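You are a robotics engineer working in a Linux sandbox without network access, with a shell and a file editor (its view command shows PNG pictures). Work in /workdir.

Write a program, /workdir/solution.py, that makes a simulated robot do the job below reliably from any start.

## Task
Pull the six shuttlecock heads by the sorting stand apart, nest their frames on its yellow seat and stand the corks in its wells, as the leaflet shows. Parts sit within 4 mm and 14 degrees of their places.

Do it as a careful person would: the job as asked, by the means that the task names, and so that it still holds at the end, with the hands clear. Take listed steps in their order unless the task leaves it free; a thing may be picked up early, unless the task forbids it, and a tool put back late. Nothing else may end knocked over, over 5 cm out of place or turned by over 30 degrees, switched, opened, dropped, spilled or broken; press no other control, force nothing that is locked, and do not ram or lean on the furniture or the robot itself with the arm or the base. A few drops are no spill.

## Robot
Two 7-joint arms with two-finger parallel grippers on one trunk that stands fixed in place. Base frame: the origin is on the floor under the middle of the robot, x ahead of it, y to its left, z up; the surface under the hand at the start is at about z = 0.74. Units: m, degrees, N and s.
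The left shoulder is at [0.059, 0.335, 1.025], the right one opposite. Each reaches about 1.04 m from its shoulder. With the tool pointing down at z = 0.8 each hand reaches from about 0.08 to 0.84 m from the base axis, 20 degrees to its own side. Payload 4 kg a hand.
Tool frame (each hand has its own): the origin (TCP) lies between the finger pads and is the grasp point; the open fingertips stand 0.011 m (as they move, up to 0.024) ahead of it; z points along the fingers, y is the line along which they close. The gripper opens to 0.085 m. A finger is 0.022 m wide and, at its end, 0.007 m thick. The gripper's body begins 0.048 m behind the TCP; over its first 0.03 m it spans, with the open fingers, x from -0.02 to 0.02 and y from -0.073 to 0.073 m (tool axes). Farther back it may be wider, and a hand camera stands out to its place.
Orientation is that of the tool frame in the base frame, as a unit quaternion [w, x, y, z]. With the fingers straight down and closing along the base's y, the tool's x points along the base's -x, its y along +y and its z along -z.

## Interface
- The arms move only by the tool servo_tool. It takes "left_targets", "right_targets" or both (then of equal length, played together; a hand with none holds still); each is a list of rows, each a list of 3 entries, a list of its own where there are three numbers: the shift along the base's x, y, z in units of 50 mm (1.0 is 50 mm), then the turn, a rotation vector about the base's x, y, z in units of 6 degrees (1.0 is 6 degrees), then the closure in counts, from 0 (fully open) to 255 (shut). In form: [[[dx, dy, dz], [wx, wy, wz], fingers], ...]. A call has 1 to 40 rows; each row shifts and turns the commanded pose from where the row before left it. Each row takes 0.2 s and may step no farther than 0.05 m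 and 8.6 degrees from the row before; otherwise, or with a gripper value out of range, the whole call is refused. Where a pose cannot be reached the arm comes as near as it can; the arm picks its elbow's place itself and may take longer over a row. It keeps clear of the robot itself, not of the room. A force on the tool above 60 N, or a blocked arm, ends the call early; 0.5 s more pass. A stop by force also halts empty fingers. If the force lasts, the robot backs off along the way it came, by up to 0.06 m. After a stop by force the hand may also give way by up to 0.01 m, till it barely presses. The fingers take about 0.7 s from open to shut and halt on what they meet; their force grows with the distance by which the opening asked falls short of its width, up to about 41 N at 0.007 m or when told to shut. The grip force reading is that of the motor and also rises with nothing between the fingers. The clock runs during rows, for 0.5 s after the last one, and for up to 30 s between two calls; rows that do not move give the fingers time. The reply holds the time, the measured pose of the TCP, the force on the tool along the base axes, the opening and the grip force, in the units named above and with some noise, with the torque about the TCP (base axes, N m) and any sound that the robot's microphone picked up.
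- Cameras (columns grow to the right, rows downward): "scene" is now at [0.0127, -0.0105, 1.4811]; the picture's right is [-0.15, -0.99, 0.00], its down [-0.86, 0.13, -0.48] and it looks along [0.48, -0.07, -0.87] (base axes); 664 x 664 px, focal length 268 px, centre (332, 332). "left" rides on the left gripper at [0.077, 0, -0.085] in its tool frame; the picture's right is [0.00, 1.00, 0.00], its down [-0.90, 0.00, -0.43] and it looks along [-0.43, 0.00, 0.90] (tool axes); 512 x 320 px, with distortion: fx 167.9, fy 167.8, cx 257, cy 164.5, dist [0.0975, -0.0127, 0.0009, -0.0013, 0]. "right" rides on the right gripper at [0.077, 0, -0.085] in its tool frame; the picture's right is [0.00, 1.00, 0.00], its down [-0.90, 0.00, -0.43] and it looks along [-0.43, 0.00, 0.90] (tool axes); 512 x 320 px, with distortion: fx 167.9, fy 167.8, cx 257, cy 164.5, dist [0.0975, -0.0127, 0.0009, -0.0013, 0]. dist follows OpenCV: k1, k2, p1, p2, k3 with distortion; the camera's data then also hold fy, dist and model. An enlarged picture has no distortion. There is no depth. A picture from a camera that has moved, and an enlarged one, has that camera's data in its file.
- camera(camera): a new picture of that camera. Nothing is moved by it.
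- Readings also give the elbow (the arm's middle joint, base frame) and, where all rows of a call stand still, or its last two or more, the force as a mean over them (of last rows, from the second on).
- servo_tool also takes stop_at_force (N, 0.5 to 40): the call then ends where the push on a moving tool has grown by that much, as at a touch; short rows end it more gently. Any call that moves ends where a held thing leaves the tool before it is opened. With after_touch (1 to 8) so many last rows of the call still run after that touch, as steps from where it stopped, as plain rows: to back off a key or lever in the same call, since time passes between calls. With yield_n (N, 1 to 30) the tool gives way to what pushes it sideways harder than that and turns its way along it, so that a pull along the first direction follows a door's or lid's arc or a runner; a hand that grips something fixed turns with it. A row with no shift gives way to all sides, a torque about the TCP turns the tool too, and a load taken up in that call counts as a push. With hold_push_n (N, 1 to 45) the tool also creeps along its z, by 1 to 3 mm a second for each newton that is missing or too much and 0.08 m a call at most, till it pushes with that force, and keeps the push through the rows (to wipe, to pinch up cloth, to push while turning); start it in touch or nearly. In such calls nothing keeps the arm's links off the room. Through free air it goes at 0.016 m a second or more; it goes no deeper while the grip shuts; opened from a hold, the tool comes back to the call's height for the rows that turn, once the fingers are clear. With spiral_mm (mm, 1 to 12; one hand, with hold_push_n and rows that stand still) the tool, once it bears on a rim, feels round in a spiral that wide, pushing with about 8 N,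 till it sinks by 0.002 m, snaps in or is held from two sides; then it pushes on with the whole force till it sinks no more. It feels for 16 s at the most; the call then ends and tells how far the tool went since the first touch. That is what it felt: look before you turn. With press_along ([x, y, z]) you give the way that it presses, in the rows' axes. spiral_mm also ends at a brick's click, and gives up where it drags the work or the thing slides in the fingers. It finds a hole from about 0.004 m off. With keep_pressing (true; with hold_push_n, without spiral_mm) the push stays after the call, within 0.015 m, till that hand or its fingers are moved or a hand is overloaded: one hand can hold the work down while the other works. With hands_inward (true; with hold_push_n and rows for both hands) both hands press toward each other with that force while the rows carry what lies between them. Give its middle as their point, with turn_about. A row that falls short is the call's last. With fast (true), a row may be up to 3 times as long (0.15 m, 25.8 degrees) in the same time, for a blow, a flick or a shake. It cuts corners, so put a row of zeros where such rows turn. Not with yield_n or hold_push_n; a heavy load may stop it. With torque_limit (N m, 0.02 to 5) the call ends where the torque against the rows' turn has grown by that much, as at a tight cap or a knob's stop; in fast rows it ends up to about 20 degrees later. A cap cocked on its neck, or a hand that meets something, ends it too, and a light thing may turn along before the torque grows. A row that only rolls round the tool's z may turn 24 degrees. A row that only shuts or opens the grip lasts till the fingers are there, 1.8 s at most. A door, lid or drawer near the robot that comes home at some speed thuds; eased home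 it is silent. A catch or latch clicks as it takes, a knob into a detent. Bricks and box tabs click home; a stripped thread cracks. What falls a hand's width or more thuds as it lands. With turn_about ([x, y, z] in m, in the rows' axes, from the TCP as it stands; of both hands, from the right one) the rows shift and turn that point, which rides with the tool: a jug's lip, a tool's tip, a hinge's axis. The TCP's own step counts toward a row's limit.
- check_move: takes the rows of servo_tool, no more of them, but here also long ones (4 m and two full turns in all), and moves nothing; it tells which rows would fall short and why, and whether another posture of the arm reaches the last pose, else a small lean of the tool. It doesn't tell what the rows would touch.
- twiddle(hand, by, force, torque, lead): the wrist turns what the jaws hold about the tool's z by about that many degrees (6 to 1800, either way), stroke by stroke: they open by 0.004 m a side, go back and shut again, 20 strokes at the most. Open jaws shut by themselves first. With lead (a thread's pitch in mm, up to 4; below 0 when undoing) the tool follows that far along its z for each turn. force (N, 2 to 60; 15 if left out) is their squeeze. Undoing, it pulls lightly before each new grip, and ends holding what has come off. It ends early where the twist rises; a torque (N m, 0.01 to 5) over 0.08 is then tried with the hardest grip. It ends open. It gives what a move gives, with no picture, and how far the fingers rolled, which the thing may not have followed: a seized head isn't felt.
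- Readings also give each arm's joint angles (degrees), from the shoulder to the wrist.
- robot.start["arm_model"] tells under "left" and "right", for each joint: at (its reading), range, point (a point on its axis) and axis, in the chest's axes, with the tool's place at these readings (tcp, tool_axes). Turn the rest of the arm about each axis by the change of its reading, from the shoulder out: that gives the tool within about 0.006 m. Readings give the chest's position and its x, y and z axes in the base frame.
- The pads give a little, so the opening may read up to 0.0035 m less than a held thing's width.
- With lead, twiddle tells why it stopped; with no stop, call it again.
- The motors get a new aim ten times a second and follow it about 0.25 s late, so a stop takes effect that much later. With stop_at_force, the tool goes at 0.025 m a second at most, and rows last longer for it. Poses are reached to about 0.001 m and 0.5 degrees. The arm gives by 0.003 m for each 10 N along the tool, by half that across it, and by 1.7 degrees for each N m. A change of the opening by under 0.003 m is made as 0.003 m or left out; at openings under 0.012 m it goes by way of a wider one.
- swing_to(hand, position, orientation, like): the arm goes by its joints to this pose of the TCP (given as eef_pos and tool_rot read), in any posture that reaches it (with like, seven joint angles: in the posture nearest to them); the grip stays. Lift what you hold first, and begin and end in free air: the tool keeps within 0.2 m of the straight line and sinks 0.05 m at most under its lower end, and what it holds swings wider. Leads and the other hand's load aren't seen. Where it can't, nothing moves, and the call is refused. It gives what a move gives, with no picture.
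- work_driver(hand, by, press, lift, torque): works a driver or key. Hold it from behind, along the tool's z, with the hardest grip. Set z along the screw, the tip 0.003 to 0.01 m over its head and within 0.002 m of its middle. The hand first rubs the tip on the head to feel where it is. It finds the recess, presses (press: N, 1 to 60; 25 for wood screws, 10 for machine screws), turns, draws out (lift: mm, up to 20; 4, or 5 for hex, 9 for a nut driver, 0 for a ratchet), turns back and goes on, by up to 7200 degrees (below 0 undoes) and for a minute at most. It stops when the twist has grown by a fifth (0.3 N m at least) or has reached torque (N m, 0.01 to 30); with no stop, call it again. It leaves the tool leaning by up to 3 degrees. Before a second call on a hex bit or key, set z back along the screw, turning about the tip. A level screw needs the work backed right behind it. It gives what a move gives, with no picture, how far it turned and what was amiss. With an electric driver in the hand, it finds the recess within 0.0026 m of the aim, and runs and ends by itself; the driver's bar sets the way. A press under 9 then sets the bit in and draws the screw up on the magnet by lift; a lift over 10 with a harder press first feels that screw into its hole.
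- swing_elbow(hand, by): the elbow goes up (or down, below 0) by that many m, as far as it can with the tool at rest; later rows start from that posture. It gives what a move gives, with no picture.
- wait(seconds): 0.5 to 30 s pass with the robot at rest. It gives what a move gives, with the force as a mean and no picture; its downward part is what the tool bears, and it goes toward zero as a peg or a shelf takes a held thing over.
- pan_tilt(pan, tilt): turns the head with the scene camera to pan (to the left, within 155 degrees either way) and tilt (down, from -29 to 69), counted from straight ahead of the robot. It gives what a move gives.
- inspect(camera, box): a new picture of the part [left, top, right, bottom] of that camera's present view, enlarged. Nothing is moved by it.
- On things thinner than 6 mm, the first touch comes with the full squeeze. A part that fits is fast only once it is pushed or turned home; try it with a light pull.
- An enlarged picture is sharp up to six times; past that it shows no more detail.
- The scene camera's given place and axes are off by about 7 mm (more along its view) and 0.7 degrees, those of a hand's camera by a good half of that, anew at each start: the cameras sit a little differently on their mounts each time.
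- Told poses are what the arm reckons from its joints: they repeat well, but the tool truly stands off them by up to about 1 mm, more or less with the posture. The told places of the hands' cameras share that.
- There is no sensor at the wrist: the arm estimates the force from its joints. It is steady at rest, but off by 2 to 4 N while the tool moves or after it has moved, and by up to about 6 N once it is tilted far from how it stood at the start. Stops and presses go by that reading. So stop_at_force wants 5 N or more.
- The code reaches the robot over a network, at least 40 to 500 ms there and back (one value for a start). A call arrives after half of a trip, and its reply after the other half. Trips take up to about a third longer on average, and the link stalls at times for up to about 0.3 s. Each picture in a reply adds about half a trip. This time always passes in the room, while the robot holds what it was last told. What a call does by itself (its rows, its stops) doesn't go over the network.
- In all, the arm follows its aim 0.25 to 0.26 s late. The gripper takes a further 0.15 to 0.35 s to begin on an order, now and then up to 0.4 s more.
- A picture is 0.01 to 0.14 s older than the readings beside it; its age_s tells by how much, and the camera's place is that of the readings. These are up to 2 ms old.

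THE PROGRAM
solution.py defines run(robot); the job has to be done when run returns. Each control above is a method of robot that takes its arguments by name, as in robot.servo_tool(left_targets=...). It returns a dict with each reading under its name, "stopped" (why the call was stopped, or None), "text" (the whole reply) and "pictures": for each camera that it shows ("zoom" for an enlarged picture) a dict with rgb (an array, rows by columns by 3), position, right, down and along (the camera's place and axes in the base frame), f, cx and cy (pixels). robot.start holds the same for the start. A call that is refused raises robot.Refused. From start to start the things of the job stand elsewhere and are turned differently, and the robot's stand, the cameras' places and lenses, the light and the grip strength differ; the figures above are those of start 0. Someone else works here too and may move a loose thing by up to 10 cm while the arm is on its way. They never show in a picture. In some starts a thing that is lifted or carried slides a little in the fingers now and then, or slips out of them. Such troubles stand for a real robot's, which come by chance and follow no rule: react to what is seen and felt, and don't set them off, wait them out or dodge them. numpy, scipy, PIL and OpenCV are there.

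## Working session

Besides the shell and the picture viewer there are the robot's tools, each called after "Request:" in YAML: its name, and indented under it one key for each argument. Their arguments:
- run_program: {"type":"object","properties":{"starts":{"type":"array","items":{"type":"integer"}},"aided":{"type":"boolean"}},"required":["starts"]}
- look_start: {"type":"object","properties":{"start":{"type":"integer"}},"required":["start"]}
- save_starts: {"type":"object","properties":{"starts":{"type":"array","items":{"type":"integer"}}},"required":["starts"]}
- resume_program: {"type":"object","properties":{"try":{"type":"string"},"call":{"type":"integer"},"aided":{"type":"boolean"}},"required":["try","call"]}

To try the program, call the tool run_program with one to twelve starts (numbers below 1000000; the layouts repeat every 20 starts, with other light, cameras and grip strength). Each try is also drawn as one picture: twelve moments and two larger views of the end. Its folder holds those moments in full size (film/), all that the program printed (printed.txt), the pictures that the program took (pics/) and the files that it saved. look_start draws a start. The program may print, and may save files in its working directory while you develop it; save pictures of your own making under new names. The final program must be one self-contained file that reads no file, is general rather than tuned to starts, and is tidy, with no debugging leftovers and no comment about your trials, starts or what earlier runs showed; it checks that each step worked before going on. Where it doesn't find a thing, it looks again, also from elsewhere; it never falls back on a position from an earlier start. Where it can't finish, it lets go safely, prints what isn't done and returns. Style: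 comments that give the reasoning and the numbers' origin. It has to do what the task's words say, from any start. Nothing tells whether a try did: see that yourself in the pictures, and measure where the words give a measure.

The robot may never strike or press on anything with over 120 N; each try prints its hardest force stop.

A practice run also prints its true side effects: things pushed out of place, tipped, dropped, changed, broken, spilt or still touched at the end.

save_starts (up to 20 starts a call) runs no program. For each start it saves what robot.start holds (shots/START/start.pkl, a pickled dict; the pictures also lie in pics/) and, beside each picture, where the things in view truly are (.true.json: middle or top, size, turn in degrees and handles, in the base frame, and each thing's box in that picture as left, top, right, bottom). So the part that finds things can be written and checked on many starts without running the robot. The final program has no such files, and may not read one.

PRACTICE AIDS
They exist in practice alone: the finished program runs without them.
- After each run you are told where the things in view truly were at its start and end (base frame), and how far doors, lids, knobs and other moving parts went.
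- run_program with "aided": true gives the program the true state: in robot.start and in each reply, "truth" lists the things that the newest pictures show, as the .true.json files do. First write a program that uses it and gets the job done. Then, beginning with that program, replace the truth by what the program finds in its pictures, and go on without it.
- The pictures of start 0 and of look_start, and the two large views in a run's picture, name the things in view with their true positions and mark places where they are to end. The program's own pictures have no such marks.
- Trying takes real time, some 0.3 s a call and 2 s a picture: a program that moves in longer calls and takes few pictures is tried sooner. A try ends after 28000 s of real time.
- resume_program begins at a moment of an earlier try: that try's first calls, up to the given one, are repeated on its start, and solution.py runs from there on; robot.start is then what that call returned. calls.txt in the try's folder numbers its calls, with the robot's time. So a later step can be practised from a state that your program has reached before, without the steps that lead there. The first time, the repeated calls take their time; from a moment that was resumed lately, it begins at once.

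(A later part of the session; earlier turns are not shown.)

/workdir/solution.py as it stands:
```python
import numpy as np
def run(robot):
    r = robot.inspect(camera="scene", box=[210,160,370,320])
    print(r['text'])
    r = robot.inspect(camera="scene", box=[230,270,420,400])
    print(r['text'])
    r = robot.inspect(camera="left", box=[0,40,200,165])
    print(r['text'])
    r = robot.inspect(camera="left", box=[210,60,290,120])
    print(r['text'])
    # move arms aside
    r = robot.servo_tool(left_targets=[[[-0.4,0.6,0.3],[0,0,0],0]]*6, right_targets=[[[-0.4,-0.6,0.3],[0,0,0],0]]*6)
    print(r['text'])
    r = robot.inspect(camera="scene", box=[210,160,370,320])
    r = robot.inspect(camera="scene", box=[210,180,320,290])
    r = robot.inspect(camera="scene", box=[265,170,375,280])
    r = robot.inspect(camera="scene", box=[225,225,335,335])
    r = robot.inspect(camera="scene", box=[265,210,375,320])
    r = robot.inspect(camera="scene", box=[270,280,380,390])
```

View /workdir/runs/002_start0/film.png

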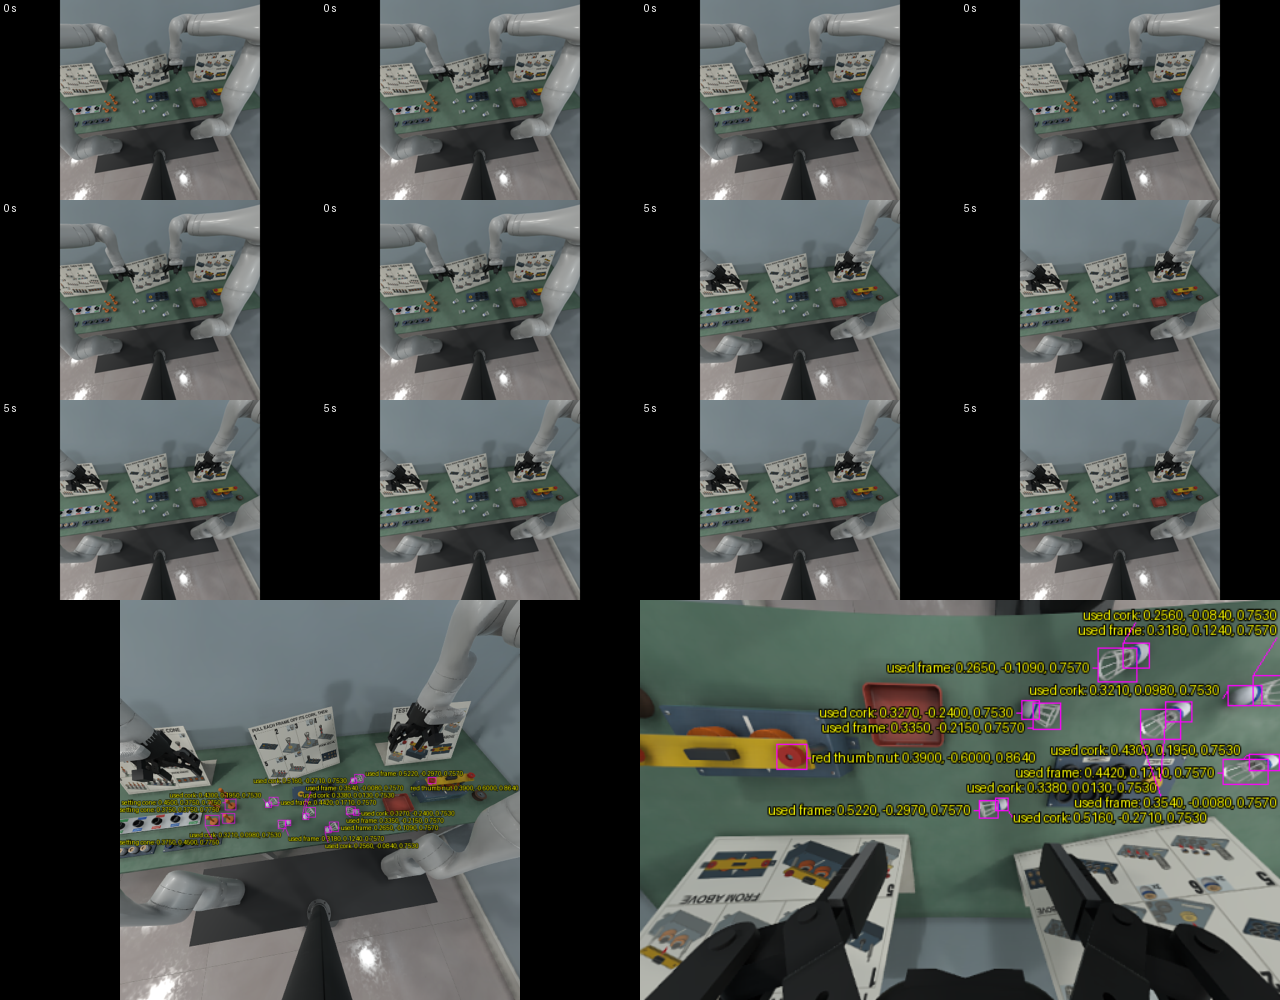

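View /workdir/runs/002_start0/pics/006_zoom.png

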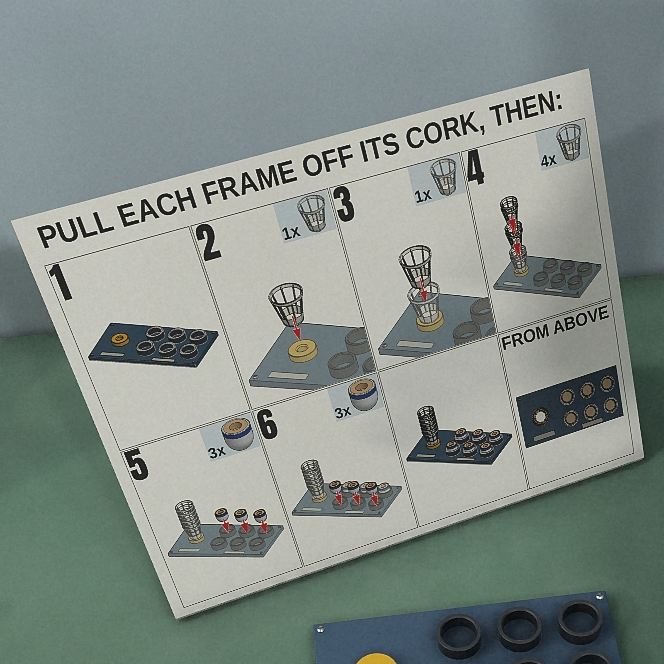

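View /workdir/runs/002_start0/pics/008_zoom.png

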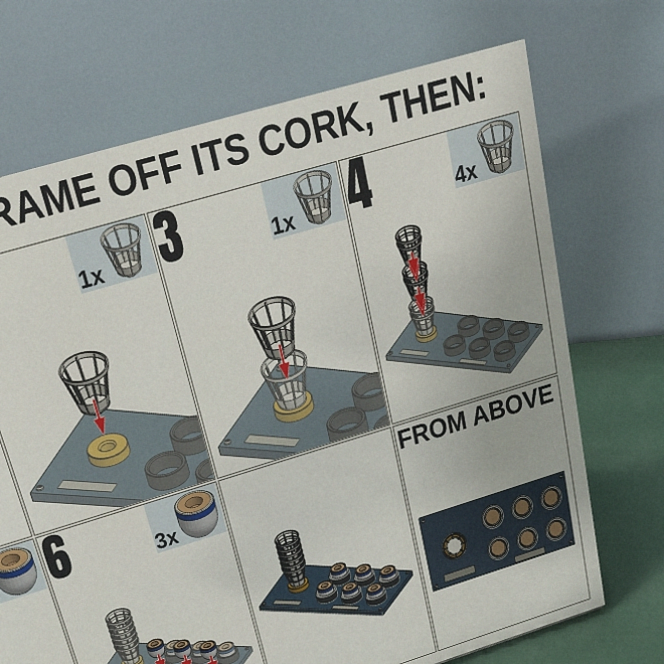

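View /workdir/runs/002_start0/pics/011_zoom.png

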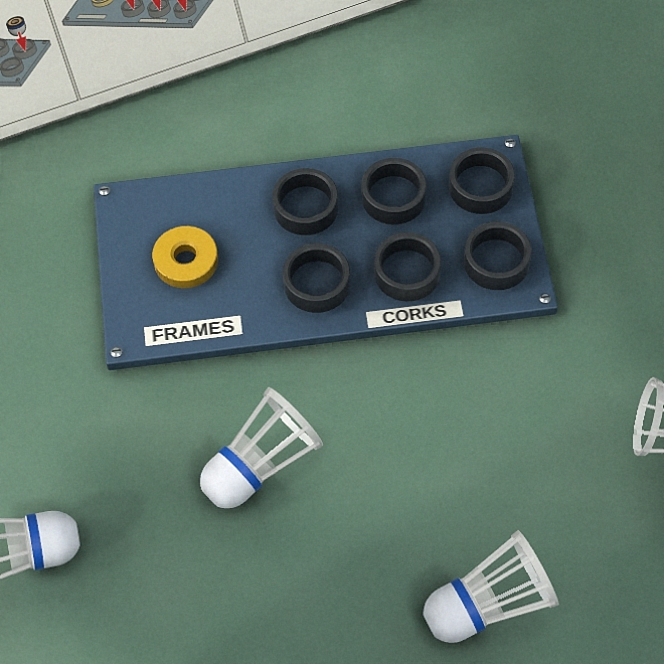

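View /workdir/runs/002_start0/pics/004_zoom.png

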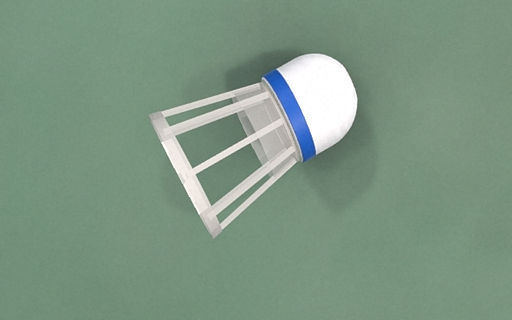

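```bash
mkdir -p /workdir/dev; cd /workdir/dev; cat > sheet.py <<'EOF'
import pickle, numpy as np, cv2
ims=[]
for s in range(20):
    d=pickle.load(open(f'../shots/{s}/start.pkl','rb'))
    p=d['pictures']['scene']
    res=0.0035
    xs=np.arange(1.0,0.1,-res); ys=np.arange(0.7,-0.7,-res)
    X,Y=np.meshgrid(xs,ys,indexing='ij')
    P=np.stack([X,Y,np.full_like(X,0.74)],-1)-p['position']
    z=P@p['along']; u=p['f']*(P@p['right'])/z+p['cx']; v=p['f']*(P@p['down'])/z+p['cy']
    im=cv2.remap(p['rgb'],u.astype('f4'),v.astype('f4'),cv2.INTER_CUBIC)
    cv2.putText(im,str(s),(5,20),0,0.7,(255,255,0),2)
    ims.append(im)
    print(s,d['left_eef_pos'],d['right_eef_pos'],d['head pan, tilt'],p['position'],p['f'],d['chest position'],d['pictures']['left']['f'],d['pictures']['left']['cx'], d['left_tool_rot'], d['left_joint angles'])
cv2.imwrite('sheet.png',np.vstack([np.hstack(ims[i*4:i*4+4]) for i in range(5)])[...,::-1])
EOF
python3 sheet.py
```

```text
0 [0.5101, 0.1866, 0.9905] [0.5137, -0.1788, 1.0054] [-8.7, 61.0] [ 0.0127 -0.0105  1.4811] 268.1 [-0.0001, 0.0001, 1.0248] 167.9 257.0 [0.001, 0.0, 1.0, 0.0] [-9.1, 31.2, -43.5, 83.9, 21.9, 73.5, 143.6]
1 [0.5204, 0.1569, 1.0293] [0.5079, -0.1928, 0.9976] [5.0, 68.8] [0.0026 0.0051 1.4723] 279.4 [0.0001, 0.0001, 1.0248] 167.9 257.0 [0.0, 0.0, 1.0, 0.0] [-3.1, 31.5, -41.1, 74.8, 20.4, 81.0, 143.1]
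2 [0.5254, 0.1413, 1.0104] [0.5038, -0.3404, 1.0223] [-8.9, 56.4] [ 0.0183 -0.0117  1.4869] 333.0 [0.0, 0.0001, 1.0248] 167.9 257.0 [0.001, 0.0, 1.0, 0.0] [-0.3, 33.2, -39.4, 75.2, 20.8, 78.7, 141.5]
3 [0.5098, 0.1868, 0.9912] [0.4871, -0.2417, 1.0738] [-8.2, 59.5] [ 0.0146 -0.0102  1.4829] 262.4 [0.0, 0.0001, 1.0249] 167.9 257.0 [0.0, 0.0, 1.0, 0.0] [-9.1, 31.1, -43.4, 83.9, 21.8, 73.6, 143.7]
4 [0.4682, 0.4168, 1.0324] [0.3756, -0.0127, 1.0063] [16.8, 59.3] [0.0126 0.0208 1.4831] 285.4 [-0.0001, 0.0, 1.0248] 167.9 257.0 [0.0, 0.0, 1.0, 0.0] [13.0, 17.1, 34.0, 91.2, -9.8, 74.7, -157.6]
5 [0.5, 0.2126, 1.0004] [0.5023, -0.208, 1.0065] [-10.0, 65.8] [ 0.0061 -0.0109  1.4755] 257.9 [0.0001, 0.0001, 1.0249] 167.9 257.0 [0.0, 0.001, 1.0, 0.0] [-12.3, 28.0, -42.2, 86.1, 19.2, 73.3, 148.0]
6 [0.4468, 0.1088, 1.0764] [0.4708, -0.2719, 1.0572] [-15.2, 59.8] [ 0.0126 -0.0186  1.4825] 331.1 [-0.0, 0.0001, 1.0248] 167.9 257.0 [-0.001, 0.0, 1.0, 0.0] [13.0, 20.5, -24.7, 77.7, 8.4, 83.7, 142.7]
7 [0.4268, 0.1707, 1.0672] [0.4212, -0.1844, 1.0831] [-4.7, 60.9] [ 0.0134 -0.0057  1.4811] 255.9 [-0.0001, 0.0, 1.0249] 167.9 257.0 [0.001, 0.0, 1.0, 0.0] [-5.2, 16.1, -38.1, 87.4, 10.1, 79.9, 146.5]
8 [0.5216, 0.2895, 1.025] [0.4409, -0.1299, 1.087] [0.7, 56.5] [1.8900e-02 9.0000e-04 1.4867e+00] 302.6 [0.0, -0.0001, 1.025] 167.9 257.0 [0.0, 0.0, 1.0, 0.0] [-31.7, 36.5, -66.0, 81.0, 33.2, 83.5, 146.5]
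9 [0.5611, 0.4152, 1.0004] [0.3749, -0.0277, 1.0777] [12.7, 61.9] [0.0106 0.015  1.4799] 294.0 [-0.0001, 0.0001, 1.0249] 167.9 257.0 [0.0, 0.0, 1.0, 0.0] [22.5, 37.7, 59.7, 77.5, -32.2, 82.5, -144.3]
10 [0.5295, 0.3041, 1.0002] [0.4435, -0.1211, 1.058] [7.7, 55.6] [0.0194 0.0103 1.488 ] 248.7 [0.0002, -0.0001, 1.0249] 167.9 257.0 [0.0, -0.001, 1.0, 0.0] [-35.4, 44.1, -75.5, 82.7, 42.6, 85.3, 140.9]
11 [0.5547, 0.4393, 1.0069] [0.3753, -0.0263, 1.0306] [8.7, 56.0] [0.0188 0.0115 1.4874] 332.2 [-0.0003, 0.0, 1.0248] 167.9 257.0 [0.0, 0.0, 1.0, 0.0] [9.7, 31.5, 38.3, 76.6, -19.3, 78.4, -151.7]
12 [0.5295, 0.1219, 0.9851] [0.5257, -0.342, 1.0134] [-6.0, 53.5] [ 0.022  -0.0081  1.4907] 313.7 [0.0, -0.0, 1.0249] 167.9 257.0 [0.0, 0.001, 1.0, 0.0] [5.3, 34.4, -32.7, 75.9, 18.4, 75.0, 141.9]
13 [0.5693, 0.4186, 1.0052] [0.3753, -0.0258, 1.0008] [9.3, 53.6] [0.0214 0.0127 1.4906] 323.5 [0.0001, -0.0002, 1.0248] 167.9 257.0 [0.0, 0.0, 1.0, 0.001] [23.2, 40.6, 65.0, 75.0, -36.2, 85.9, -141.9]
14 [0.5105, 0.185, 1.0066] [0.4649, -0.2822, 1.023] [-14.7, 55.2] [ 0.0181 -0.0195  1.4885] 336.5 [0.0001, 0.0, 1.0247] 167.9 257.0 [0.0, -0.001, 1.0, 0.001] [-4.0, 28.4, -34.9, 81.9, 16.4, 74.8, 148.0]
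15 [0.4693, 0.4158, 1.0184] [0.4555, -0.0649, 1.0742] [13.5, 50.7] [0.0232 0.019  1.4946] 266.4 [-0.0001, -0.0001, 1.0247] 167.9 257.0 [0.0, 0.0, 1.0, 0.0] [24.0, 20.6, 50.3, 93.3, -16.4, 73.9, -150.9]
16 [0.4549, 0.2969, 1.0601] [0.4437, -0.1214, 1.0831] [4.0, 45.0] [0.0309 0.006  1.503 ] 268.6 [0.0001, -0.0001, 1.0248] 167.9 257.0 [0.0, 0.0, 1.0, 0.0] [-42.5, 26.8, -72.0, 88.5, 25.6, 83.4, 149.3]
17 [0.4501, 0.0913, 1.037] [0.4498, -0.3056, 1.0563] [-4.7, 57.9] [ 0.0171 -0.0059  1.485 ] 278.3 [-0.0, -0.0001, 1.0247] 167.9 257.0 [-0.001, 0.0, 1.0, -0.001] [12.7, 23.7, -28.2, 81.2, 11.1, 77.9, 138.7]
18 [0.4935, 0.2283, 1.0529] [0.4345, -0.1497, 1.0638] [-8.0, 66.0] [ 0.0061 -0.0086  1.4752] 257.7 [0.0001, -0.0001, 1.0246] 167.9 257.0 [0.0, -0.001, 1.0, 0.0] [-12.7, 23.5, -39.2, 81.1, 14.8, 80.5, 153.4]
19 [0.4893, 0.2357, 1.0051] [0.4704, -0.2723, 1.0389] [-8.2, 58.9] [ 0.0154 -0.0103  1.4837] 268.2 [0.0, 0.0001, 1.0247] 167.9 257.0 [-0.001, -0.001, 1.0, 0.0] [-20.3, 27.9, -50.1, 88.4, 21.9, 74.0, 147.4]
```

View /workdir/dev/sheet.png

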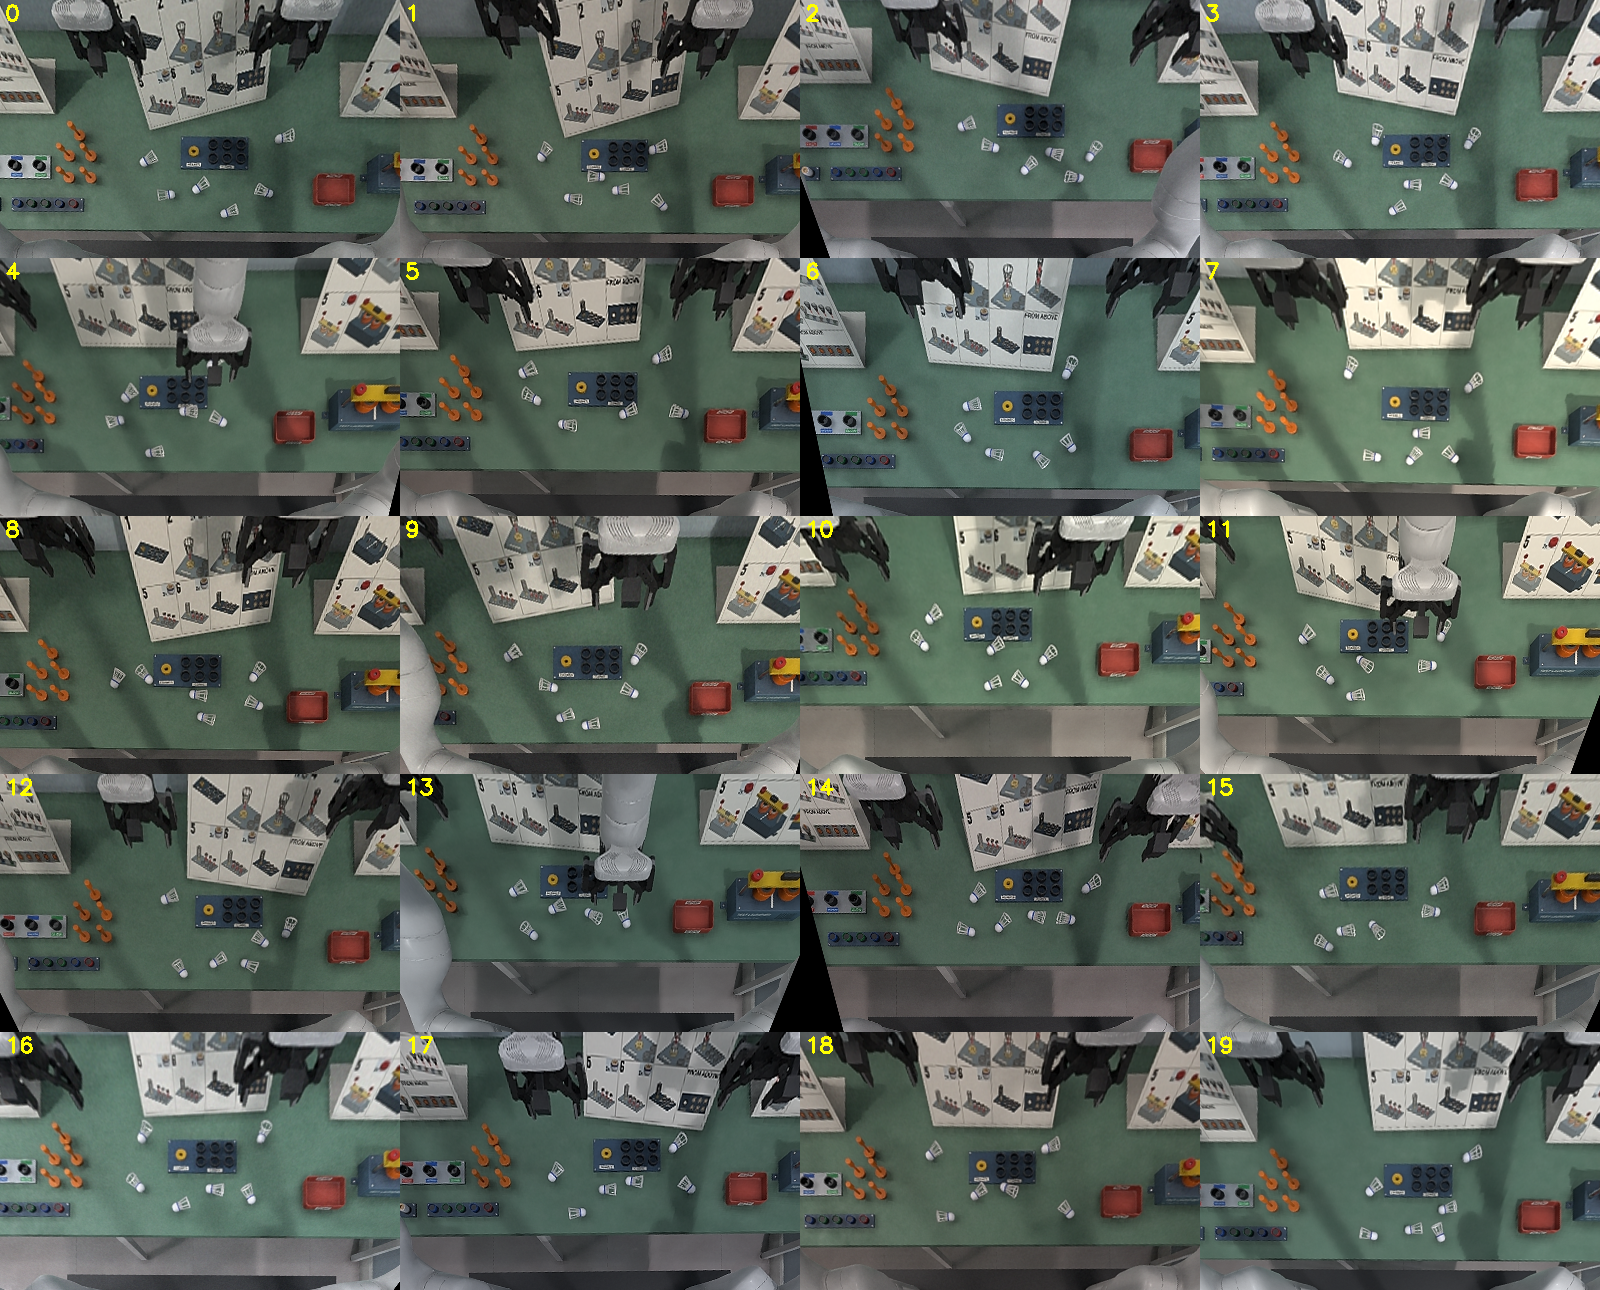

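```bash
cd /workdir/dev; cat > lib0.py <<'EOF'
import numpy as np, cv2, pickle
from scipy.spatial.transform import Rotation as Rot
np.set_printoptions(precision=4, suppress=True, linewidth=160)
def unit(v):
    v=np.asarray(v,float); return v/np.linalg.norm(v)
def rot(axis,deg): return Rot.from_rotvec(unit(axis)*np.radians(deg)).as_matrix()
def qmat(q): return Rot.from_quat([q[1],q[2],q[3],q[0]]).as_matrix()
def matq(R):
    x,y,z,w=Rot.from_matrix(R).as_quat(); return [w,x,y,z]
DOWN=np.diag([-1.,1,-1])
def down(yaw=0,tilt=0): return rot([0,0,1],yaw)@DOWN@rot([0,1,0],tilt)
def frame_zy(z,y):
    z=unit(z); y=unit(np.asarray(y,float)-z*np.dot(y,z)); return np.stack([np.cross(y,z),y,z],1)
def counts(w): return float(np.clip(255*(1-w/0.085),0,255))
class Bot:
    def __init__(s,robot):
        s.r=robot; s.last=robot.start; s.cmd={}; s.grip={}; s.n=0
        for h in('left','right'):
            s.cmd[h]=s.pose(h); s.grip[h]=0 if s.last[h+'_grip_force']<3 else 255
    def pose(s,h): return np.array(s.last[h+'_eef_pos']),qmat(s.last[h+'_tool_rot'])
    def note(s,r):
        if 'left_eef_pos' in r: s.last=r
        return r
    def go(s,goals,step=0.03,turn=8.0,hold=0,nmin=1,**kw):
        n=nmin; D={}
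        for h,(p,R,g) in goals.items():
            p0,R0=s.cmd[h]
            p=p0 if p is None else np.array(p,float); R=R0 if R is None else R
            w=np.degrees(Rot.from_matrix(R@R0.T).as_rotvec()); D[h]=(p-p0,w,p,R)
            if g is not None: s.grip[h]=g
            n=max(n,int(np.ceil(np.linalg.norm(p-p0)/step)),int(np.ceil(np.linalg.norm(w)/turn)))
        rows={h:[[list(D[h][0]/n/0.05),list(D[h][1]/n/6),s.grip[h]]]*n+[[[0,0,0],[0,0,0],s.grip[h]]]*hold for h in D}
        for i in range(0,n+hold,40):
            r=s.note(s.r.servo_tool(**{h+'_targets':rows[h][i:i+40] for h in rows},**kw))
            if r['stopped']: break
        for h in D:
            s.cmd[h]=s.pose(h) if r['stopped'] else D[h][2:]
            p,R=s.pose(h)
            print(h,'go err mm',(p-D[h][2])*1000,'deg %.2f'%np.degrees(Rot.from_matrix(R@D[h][3].T).magnitude()),'F',r[h+'_wrist_force'],'w',r[h+'_gripper_width'],r[h+'_grip_force'],'J',r[h+'_joint angles'],r['stopped'] or '', 't',r['time'])
        for l in r['text'].split('\n'):
            if not l.startswith(('left','right','chest','time','head')): print('   >>',l)
        return r
    def mv(s,h,p=None,R=None,g=None,**kw): return s.go({h:(p,R,g)},**kw)
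    def swing(s,h,p,R,like=None):
        kw={} if like is None else {'like':list(like)}
        r=s.note(s.r.swing_to(hand=h,position=list(p),orientation=matq(R),**kw)); s.cmd[h]=s.pose(h)
        print('swing',h,(s.cmd[h][0]-p)*1000,r[h+'_joint angles'],r['stopped'],r['time'])
        return r
    def cam_pose(s,h):
        p,R=s.pose(h); return p+R@[0.077,0,-0.085],R@np.array([[0,-0.9026,-0.4304],[1,0,0],[0,-0.4304,0.9026]])
    def zoom(s,h,P,size,name=None):
        if h=='scene':
            c=s.scene; C=c['position'];M=np.stack([c['right'],c['down'],c['along']],1); q=M.T@(np.array(P)-C); f=c['f']
            u,v=f*q[0]/q[2]+332,f*q[1]/q[2]+332; a=b=f*size/q[2]/2
        else:
            C,M=s.cam_pose(h); q=M.T@(np.array(P)-C); x,y=q[:2]/q[2]; r2=x*x+y*y; k=1+0.0975*r2-0.0127*r2*r2
            u,v=167.9*x*k+257,167.8*y*k+164.5; b=167.9*size/q[2]/2; a=b*1.6
        r=s.r.inspect(camera=h,box=[int(round(t)) for t in (u-a,v-b,u+a,v+b)])
        s.save(r['pictures']['zoom'],name,h); return r
    def pic(s,h,name=None):
        r=s.r.camera(camera=h); s.save(r['pictures'][h],name,h)
        if h=='scene': s.scene=r['pictures'][h]
        return r
    def save(s,pic,name,h):
        if name:
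            d=dict(pic); d['hand']=h; d['poses']={k:s.pose(k) for k in('left','right')}; d['widths']={k:s.last[k+'_gripper_width'] for k in('left','right')}
            pickle.dump(d,open(name+'.pkl','wb')); cv2.imwrite(name+'.png',pic['rgb'][...,::-1])
    def truth(s,r,names=('used cork','used frame')):
        t=r.get('truth',[])
        if isinstance(t,dict): t=t.get('things',t)
        for x in t:
            if x['name'] in names: print('   T',x['name'],x['centre'],x.get('yaw'),x.get('tilt'),x.get('foot_top_z'))
EOF
cat > e1.py <<'EOF'
def run(robot):
    b=Bot(robot)
    print(type(robot.start['truth']), str(robot.start['truth'])[:600])
    b.mv('right',[0.35,-0.35,1.0],down())
    b.mv('left',[0.45,0.04,0.95],down())
    b.pic('left','a0')
    b.mv('left',[0.47,0.03,0.83],down())
    r=b.pic('left','a1'); print(r['text']); print(r.keys())
    b.zoom('left',[0.46,0.03,0.75],0.05,'a2')
    b.zoom('left',[0.46,-0.09,0.75],0.1,'a3')
    b.mv('left',[0.50,-0.09,0.83],down())
    b.zoom('left',[0.46,-0.09,0.75],0.1,'a4')
    b.mv('left',[0.40,0.11,0.82],down())
    b.zoom('left',[0.32,0.115,0.755],0.06,'a5')
    b.mv('left',[0.36,0.11,0.80],down())
    b.zoom('left',[0.32,0.115,0.755],0.06,'a6')
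    b.mv('left',[0.32,0.12,0.80],down(0,0))
    b.zoom('left',[0.32,0.115,0.755],0.06,'a7')
    b.mv('left',[0.32,0.13,0.80],down(-83,0))
    b.zoom('left',[0.32,0.115,0.755],0.06,'a8')
    b.mv('left',[0.32,0.14,0.80],down(-83,25))
    b.zoom('left',[0.32,0.115,0.755],0.06,'a9')
    b.mv('left',[0.32,0.14,0.9],down(-83,0))
    for g in (50,100,150,175,200,230,255):
        b.mv('left',g=g,hold=3)
        b.pic('left','g%d'%g)
EOF
cat lib0.py e1.py > ../solution.py
```

```text
(no output)
```

Request:
run_program:
  starts: [0]
  aided: true

```text
start 0: the program ran to its end; ended at 36 s after 34 calls; force stops 0; side effects: none; picture: runs/003_start0/film.png
truly, at the start (base frame, m): used cork middle [0.43, 0.195, 0.753], turned -63.0 degrees; used frame middle [0.442, 0.171, 0.757], turned -63.0 degrees; used cork middle [0.321, 0.098, 0.753], turned 97.0 degrees; used frame middle [0.318, 0.124, 0.757], turned 97.0 degrees; used cork middle [0.338, 0.013, 0.753], turned -54.0 degrees; used frame middle [0.354, -0.008, 0.757], turned -54.0 degrees; used cork middle [0.256, -0.084, 0.753], turned -71.0 degrees; used frame middle [0.265, -0.109, 0.757], turned -71.0 degrees; used cork middle [0.327, -0.24, 0.753], turned 72.0 degrees; used frame middle [0.335, -0.215, 0.757], turned 72.0 degrees; used cork middle [0.516, -0.271, 0.753], turned -77.0 degrees; used frame middle [0.522, -0.297, 0.757], turned -77.0 degrees; setting cone middle [0.45, 0.375, 0.775], turned 90.0 degrees; leaflet middle [0.698, 0.0, 0.873], turned -74.0 degrees; setting cone middle [0.52, 0.415, 0.775], turned 90.0 degrees; setting cone middle [0.375, 0.375, 0.775], turned 90.0 degrees
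truly, at the end (base frame, m): used cork middle [0.43, 0.195, 0.753], turned -63.0 degrees; used frame middle [0.442, 0.171, 0.757], turned -63.0 degrees; used cork middle [0.321, 0.098, 0.753], turned 97.0 degrees; used frame middle [0.318, 0.124, 0.757], turned 97.0 degrees; used cork middle [0.338, 0.013, 0.753], turned -54.0 degrees; used frame middle [0.354, -0.008, 0.757], turned -54.0 degrees; used cork middle [0.256, -0.084, 0.753], turned -71.0 degrees; used frame middle [0.265, -0.109, 0.757], turned -71.0 degrees; used cork middle [0.327, -0.24, 0.753], turned 72.0 degrees; used frame middle [0.335, -0.215, 0.757], turned 72.0 degrees; used cork middle [0.516, -0.271, 0.753], turned -77.0 degrees; used frame middle [0.522, -0.297, 0.757], turned -77.0 degrees; scrap tray middle [0.34, -0.46, 0.755], turned -90.0 degrees; setting cone middle [0.375, 0.375, 0.775], turned 90.0 degrees; red thumb nut middle [0.39, -0.6, 0.864], turned -90.0 degrees; setting cone middle [0.45, 0.375, 0.775], turned 90.0 degrees
], 'yaw': 97.0, 'tilt': 82, 'foot_top_z': [0.738, 0.767]}, {'name': 'used frame', 'centre': [0.318, 0.124, 0.757], 'size': [0.039, 0.039, 0.04], 'yaw': 97.0, 'tilt': 82, 'foot_top_z': [0.734, 0.779]}, {'name': 'used cork', 'centre'
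right go err mm [-0.4 -0.4 -0.3] deg 0.26 F [0.6, 0.0, -1.2] w 0.0853 0.0 J [-72.2, 7.7, -73.6, 113.3, 8.2, 64.5, 175.3]  t 2.6
left go err mm [ 0.2 -0.1 -0.3] deg 0.16 F [1.3, -0.8, -0.2] w 0.0853 0.0 J [11.5, 35.1, -41.9, 85.6, 24.5, 68.7, 122.8]  t 4.5
left go err mm [ 0.  -0.8 -0.6] deg 0.00 F [0.4, 0.9, 2.0] w 0.0853 0.0 J [14.9, 46.2, -36.4, 90.0, 31.8, 54.5, 118.3]  t 6.5
taken
dict_keys(['stopped', 'text', 'taken', 'truth', 'pictures'])
left go err mm [ 0.1  0.5 -0.4] deg 0.16 F [-0.3, 1.3, 1.4] w 0.0853 0.2 J [28.2, 56.7, -35.0, 65.1, 31.4, 67.2, 117.4]  t 8.9
left go err mm [ 0.   0.9 -0.3] deg 0.26 F [0.2, 0.6, -0.1] w 0.0853 0.1 J [7.0, 37.5, -37.3, 111.7, 33.7, 41.7, 115.5]  t 11.4
left go err mm [-0.3  0.6 -0.6] deg 0.23 F [-0.5, -0.9, 0.0] w 0.0853 0.0 J [11.5, 36.8, -34.6, 118.8, 36.6, 35.1, 108.3]  t 12.8
left go err mm [ 0.  -0.1 -0.7] deg 0.26 F [0.4, -1.9, 0.9] w 0.0853 0.0 J [13.9, 33.7, -33.9, 125.7, 37.6, 30.7, 103.4]  t 14.2
left go err mm [ 0.3  0.  -0.3] deg 0.12 F [-0.3, -1.2, 1.6] w 0.0853 0.1 J [-1.2, 42.3, -55.5, 126.2, 56.1, 41.8, 169.1]  t 17.3
left go err mm [ 0.2  0.  -0.9] deg 0.20 F [0.1, -2.0, 2.9] w 0.0853 0.0 J [18.1, 50.6, -48.3, 109.8, 47.4, 70.1, 169.4]  t 19.1
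left go err mm [-0.1  0.4 -0.6] deg 0.32 F [-1.2, -0.6, 2.3] w 0.0853 0.0 J [-18.0, 48.6, -90.2, 120.2, 52.9, 70.7, 167.4]  t 20.9
left go err mm [-0.2  0.1 -0.7] deg 0.25 F [-0.6, -0.4, 3.0] w 0.0684 0.1 J [-17.8, 48.6, -90.1, 120.1, 52.8, 70.8, 167.5]  t 22.8
left go err mm [-0.2  0.1 -0.7] deg 0.25 F [-0.7, -0.4, 3.1] w 0.0525 0.1 J [-17.8, 48.6, -90.1, 120.1, 52.8, 70.8, 167.5]  t 25.1
left go err mm [-0.2  0.1 -0.7] deg 0.25 F [-0.8, -0.4, 3.0] w 0.0351 0.1 J [-17.8, 48.6, -90.1, 120.1, 52.8, 70.8, 167.5]  t 27.3
left go err mm [-0.2  0.2 -0.7] deg 0.25 F [-0.7, -0.5, 3.0] w 0.0264 0.1 J [-17.8, 48.6, -90.1, 120.1, 52.8, 70.8, 167.5]  t 29.2
left go err mm [-0.2  0.1 -0.7] deg 0.25 F [-0.6, -0.5, 3.1] w 0.0183 0.0 J [-17.8, 48.6, -90.1, 120.1, 52.8, 70.8, 167.5]  t 31.3
left go err mm [-0.2  0.2 -0.7] deg 0.25 F [-0.7, -0.5, 3.1] w 0.0084 0.1 J [-17.8, 48.6, -90.1, 120.1, 52.8, 70.8, 167.5]  t 33.5
left go err mm [-0.2  0.1 -0.7] deg 0.25 F [-0.7, -0.6, 3.0] w 0.0 33.0 J [-17.8, 48.6, -90.1, 120.1, 52.8, 70.8, 167.5]  t 35.6
```

```bash
cd /workdir/dev; cat > mont.py <<'EOF'
import sys, cv2, numpy as np, os
# mont.py out cols scale files...
out,cols,sc=sys.argv[1],int(sys.argv[2]),float(sys.argv[3]); ims=[]
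for f in sys.argv[4:]:
    im=cv2.imread(f); im=cv2.resize(im,None,fx=sc,fy=sc,interpolation=cv2.INTER_AREA if sc<1 else cv2.INTER_CUBIC)
    cv2.putText(im,os.path.basename(f)[:-4],(3,14),0,0.5,(0,255,255),1); ims.append(im)
H=max(i.shape[0] for i in ims); W=max(i.shape[1] for i in ims)
S=np.zeros((H*((len(ims)+cols-1)//cols),W*cols,3),np.uint8)
for k,i in enumerate(ims): S[k//cols*H:k//cols*H+i.shape[0],k%cols*W:k%cols*W+i.shape[1]]=i
cv2.imwrite(out,S)
EOF
R=../runs/003_start0; ls $R; python3 mont.py m.png 3 1 $R/a?.png $R/g175.png $R/g255.png; grep -v "go err" $R/printed.txt | cut -c1-900
```

```text
a0.pkl
a0.png
a1.pkl
a1.png
a2.pkl
a2.png
a3.pkl
a3.png
a4.pkl
a4.png
a5.pkl
a5.png
a6.pkl
a6.png
a7.pkl
a7.png
a8.pkl
a8.png
a9.pkl
a9.png
calls.txt
film
film.png
g100.pkl
g100.png
g150.pkl
g150.png
g175.pkl
g175.png
g200.pkl
g200.png
g230.pkl
g230.png
g255.pkl
g255.png
g50.pkl
g50.png
pics
printed.txt
solution.py
<class 'list'> [{'name': 'used cork', 'centre': [0.43, 0.195, 0.753], 'size': [0.026, 0.026, 0.023], 'yaw': -63.0, 'tilt': 82, 'foot_top_z': [0.738, 0.767]}, {'name': 'used frame', 'centre': [0.442, 0.171, 0.757], 'size': [0.039, 0.039, 0.04], 'yaw': -63.0, 'tilt': 82, 'foot_top_z': [0.734, 0.779]}, {'name': 'used cork', 'centre': [0.321, 0.098, 0.753], 'size': [0.026, 0.026, 0.023], 'yaw': 97.0, 'tilt': 82, 'foot_top_z': [0.738, 0.767]}, {'name': 'used frame', 'centre': [0.318, 0.124, 0.757], 'size': [0.039, 0.039, 0.04], 'yaw': 97.0, 'tilt': 82, 'foot_top_z': [0.734, 0.779]}, {'name': 'used cork', 'centre'
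taken
dict_keys(['stopped', 'text', 'taken', 'truth', 'pictures'])
```

View /workdir/dev/m.png

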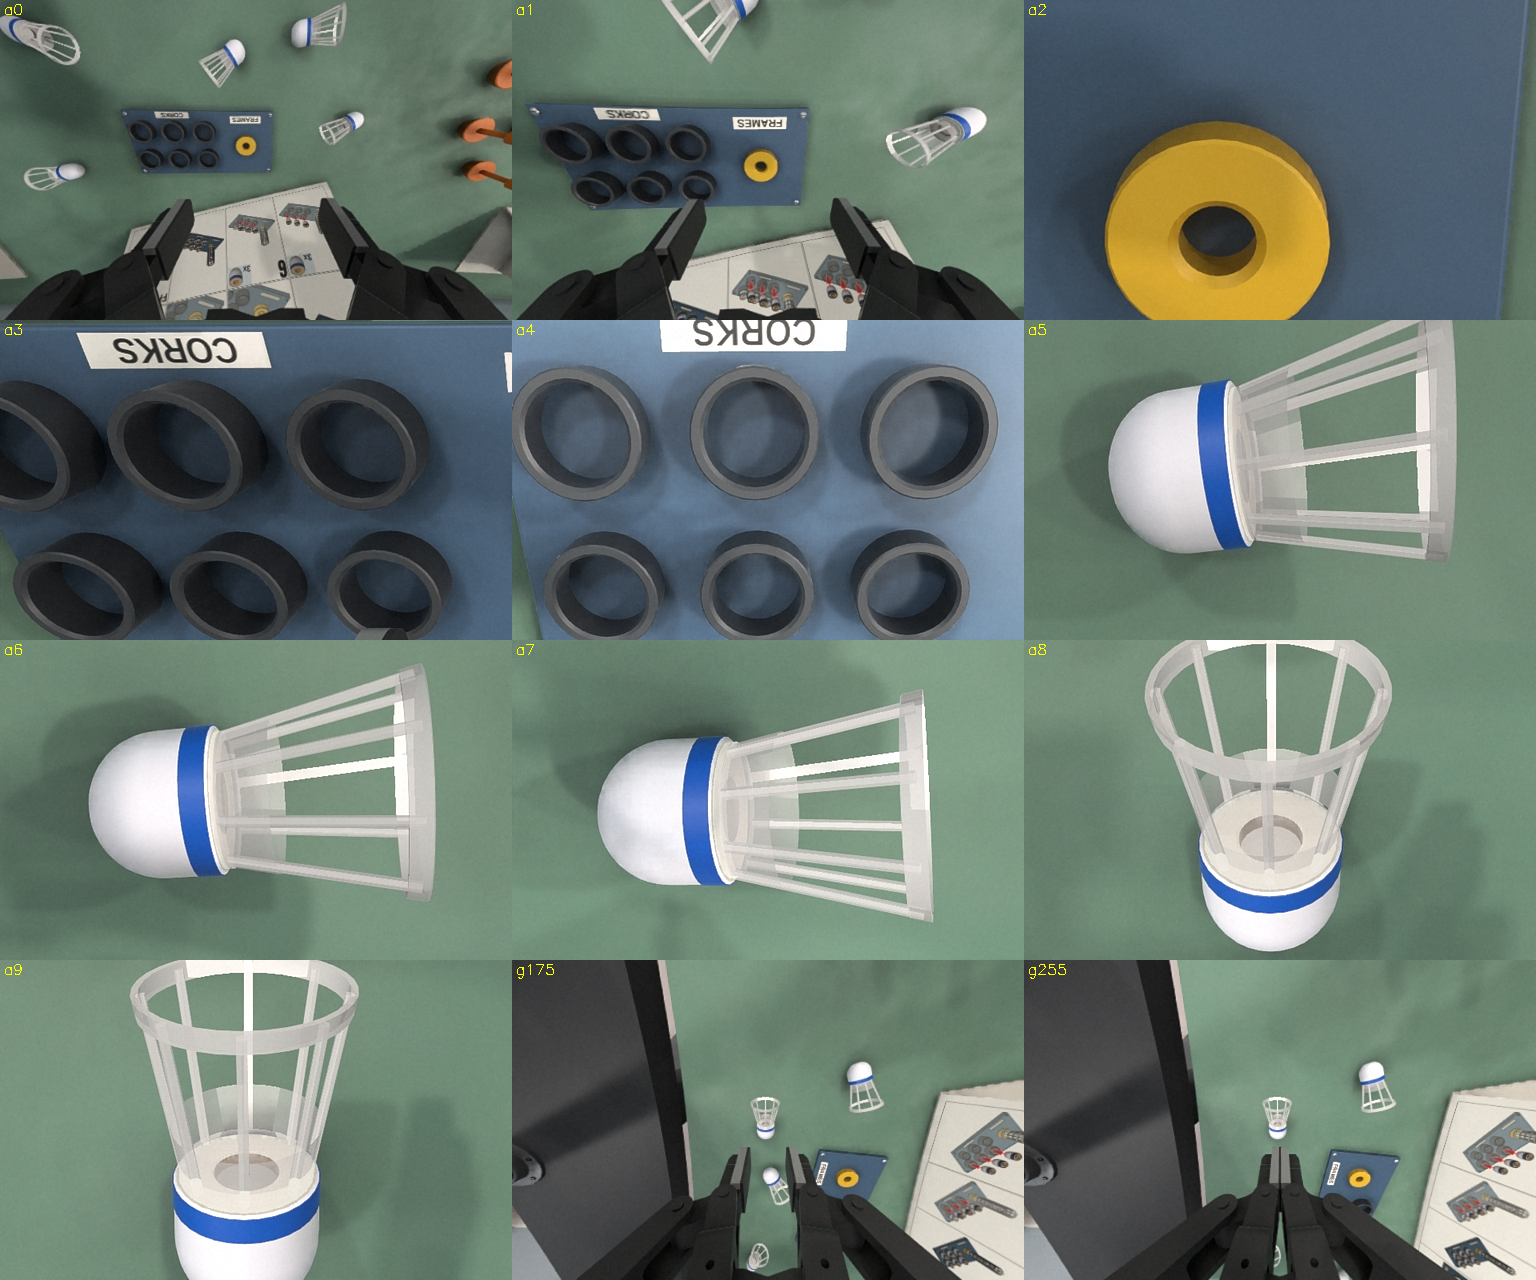

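```bash
cd /workdir/dev; cat > e2.py <<'EOF'
def run(robot):
    b=Bot(robot)
    b.mv('right',[0.38,-0.25,0.98],down(-90),step=0.05)
    cork=np.array([0.430,0.195,0.753]); yaw=-63
    b.mv('left',[0.40,0.2,0.92],None)
    b.swing('left',np.array([0.41,0.195,0.9]),down(yaw),like=[-9,31,-43,100,22,60,-150])
    b.mv('left',cork+[0,0,0.07],down(yaw),g=counts(0.05))
    b.mv('left',cork+[0,0,0.015],step=0.015)
    b.zoom('left',cork,0.08,'b0')
    b.mv('left',g=255,hold=3)
    b.mv('left',cork+[0,0,0.10],step=0.02)
    r=b.zoom('left',cork+[0,0,0.085],0.08,'b1'); b.truth(r)
    # V configuration
    RA=frame_zy([0,-np.sin(np.radians(40)),-np.cos(np.radians(40))],[1,0,0])
    print(RA)
    C=np.array([0.37,0.0,0.84])
    b.mv('left',C-0.015*RA[:,2],RA)
    ax=-RA[:,0]*np.cos(np.radians(8))-RA[:,2]*np.sin(np.radians(8))
    RB=frame_zy(-ax,[1,0,0]); print(RB)
    rim=C+ax*0.0465
    b.mv('right',rim+ax*0.08,RB,g=counts(0.06))
    r=b.zoom('right',rim,0.09,'b2'); b.truth(r)
    b.pic('right','b2f')
    b.pic('scene'); b.zoom('scene',rim,0.4,'b3')
    b.mv('right',rim+ax*0.014,RB,step=0.015)
    b.zoom('right',rim,0.09,'b4')
    b.mv('right',g=255,hold=3)
    b.zoom('right',rim,0.09,'b5')
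    b.zoom('left',C,0.09,'b6')
    for i in range(1,9):
        r=b.mv('right',rim+ax*(0.014+0.002*i),hold=2)
        print('    left F',r['left_wrist_force'],r['left_gripper_width'])
    b.mv('right',rim+ax*0.06)
    r=b.zoom('right',rim+ax*0.03,0.09,'b7'); b.truth(r)
    b.zoom('left',C,0.09,'b8')
    b.zoom('scene',rim,0.4,'b9')
EOF
cat lib0.py e2.py > ../solution.py
```

```text
(no output)
```

Request:
run_program:
  starts: [0]
  aided: true

```text
start 0: the program ran to its end; ended at 49 s after 32 calls; force stops 0; side effects: used cork is still touched; used frame is still touched; picture: runs/004_start0/film.png
truly, at the start (base frame, m): used cork middle [0.43, 0.195, 0.753], turned -63.0 degrees; used frame middle [0.442, 0.171, 0.757], turned -63.0 degrees; used cork middle [0.321, 0.098, 0.753], turned 97.0 degrees; used frame middle [0.318, 0.124, 0.757], turned 97.0 degrees; used cork middle [0.338, 0.013, 0.753], turned -54.0 degrees; used frame middle [0.354, -0.008, 0.757], turned -54.0 degrees; used cork middle [0.256, -0.084, 0.753], turned -71.0 degrees; used frame middle [0.265, -0.109, 0.757], turned -71.0 degrees; used cork middle [0.327, -0.24, 0.753], turned 72.0 degrees; used frame middle [0.335, -0.215, 0.757], turned 72.0 degrees; used cork middle [0.516, -0.271, 0.753], turned -77.0 degrees; used frame middle [0.522, -0.297, 0.757], turned -77.0 degrees; setting cone middle [0.45, 0.375, 0.775], turned 90.0 degrees; leaflet middle [0.698, 0.0, 0.873], turned -74.0 degrees; setting cone middle [0.52, 0.415, 0.775], turned 90.0 degrees; setting cone middle [0.375, 0.375, 0.775], turned 90.0 degrees
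truly, at the end (base frame, m): used cork middle [0.37, -0.001, 0.841], turned -91.0 degrees; used frame middle [0.37, -0.048, 0.894], turned -91.0 degrees; used cork middle [0.321, 0.098, 0.753], turned 97.0 degrees; used frame middle [0.318, 0.124, 0.757], turned 97.0 degrees; used cork middle [0.338, 0.013, 0.753], turned -54.0 degrees; used frame middle [0.354, -0.008, 0.757], turned -54.0 degrees; used cork middle [0.256, -0.084, 0.753], turned -71.0 degrees; used frame middle [0.265, -0.109, 0.757], turned -71.0 degrees; used cork middle [0.327, -0.24, 0.753], turned 72.0 degrees; used frame middle [0.335, -0.215, 0.757], turned 72.0 degrees; used cork middle [0.516, -0.271, 0.753], turned -77.0 degrees; used frame middle [0.522, -0.297, 0.757], turned -77.0 degrees; leaflet middle [0.698, 0.0, 0.873], turned -74.0 degrees; setting cone middle [0.375, 0.375, 0.775], turned 90.0 degrees; setting cone middle [0.45, 0.375, 0.775], turned 90.0 degrees; scrap tray middle [0.34, -0.46, 0.755], turned -90.0 degrees
-46.5, 16.7, 115.5]  t 34.1
right go err mm [ 0.3    -0.2176  0.1397] deg 0.15 F [1.0, -0.7, 0.4] w 0.0389 40.2 J [-21.1, 37.7, -50.0, 127.4, -46.8, 16.0, 115.6]  t 36.5
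right go err mm [ 0.1     0.8207 -1.0466] deg 0.15 F [0.4, 1.7, -2.4] w 0.0389 40.5 J [-21.2, 37.6, -50.0, 127.5, -46.8, 16.1, 115.6]  t 38.4
    left F [-0.1, -2.1, 3.6] 0.0255
right go err mm [ 0.4     1.6589 -1.1328] deg 0.11 F [0.2, 4.8, -3.0] w 0.0389 40.4 J [-21.1, 37.2, -49.7, 127.3, -46.6, 16.6, 115.2]  t 39.6
    left F [-0.6, -5.0, 6.2] 0.0255
right go err mm [ 0.      2.0972 -1.6191] deg 0.30 F [2.2, 5.9, -6.2] w 0.0389 40.8 J [-21.2, 36.8, -49.8, 127.5, -46.6, 16.7, 115.1]  t 40.9
    left F [-0.8, -4.7, 8.0] 0.0255
right go err mm [ 0.      2.6354 -2.7054] deg 0.11 F [1.4, 6.9, -6.5] w 0.0389 40.7 J [-21.5, 36.7, -49.8, 127.4, -46.4, 17.0, 115.1]  t 42.2
    left F [-1.1, -7.3, 9.4] 0.0255
right go err mm [ 0.1     3.2737 -3.1917] deg 0.12 F [-1.0, 6.8, -8.2] w 0.0389 40.4 J [-21.5, 36.5, -49.7, 127.4, -46.3, 17.3, 114.9]  t 43.5
    left F [0.1, -9.1, 10.4] 0.0255
right go err mm [-0.1    3.812 -3.578] deg 0.17 F [0.4, 9.0, -10.1] w 0.0389 40.6 J [-21.7, 36.3, -49.7, 127.4, -46.2, 17.5, 114.8]  t 44.8
    left F [-0.7, -10.7, 12.1] 0.0255
right go err mm [-0.3     4.1502 -4.2643] deg 0.18 F [1.7, 10.0, -11.4] w 0.0389 40.4 J [-22.0, 36.1, -49.7, 127.4, -46.2, 17.8, 114.8]  t 46.1
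    left F [-1.0, -11.2, 14.1] 0.0255
right go err mm [-0.6     4.4885 -4.5506] deg 0.17 F [1.5, 13.2, -14.4] w 0.0389 40.8 J [-22.1, 35.8, -49.7, 127.4, -46.1, 18.2, 114.7]  t 47.4
    left F [-0.8, -12.0, 14.7] 0.0255
right go err mm [0.6    0.2624 0.1551] deg 0.19 F [-0.3, 0.0, -1.3] w 0.0389 40.5 J [-27.0, 30.0, -48.8, 126.5, -43.6, 26.9, 113.0]  t 48.5
   >> heard: pop
   T used cork [0.37, -0.001, 0.841] -91.0 42 [0.824, 0.858]
   T used frame [0.37, -0.048, 0.894] -91.0 41 [0.866, 0.922]
   T used cork [0.321, 0.098, 0.753] 97.0 82 [0.738, 0.767]
   T used frame [0.318, 0.124, 0.757] 97.0 82 [0.734, 0.779]
   T used cork [0.338, 0.013, 0.753] -54.0 82 [0.738, 0.767]
   T used frame [0.354, -0.008, 0.757] -54.0 82 [0.734, 0.779]
   T used cork [0.256, -0.084, 0.753] -71.0 82 [0.738, 0.767]
   T used frame [0.265, -0.109, 0.757] -71.0 82 [0.734, 0.779]
   T used cork [0.327, -0.24, 0.753] 72.0 82 [0.738, 0.767]
   T used frame [0.335, -0.215, 0.757] 72.0 82 [0.734, 0.779]
   T used cork [0.516, -0.271, 0.753] -77.0 82 [0.738, 0.767]
   T used frame [0.522, -0.297, 0.757] -77.0 82 [0.734, 0.779]
```

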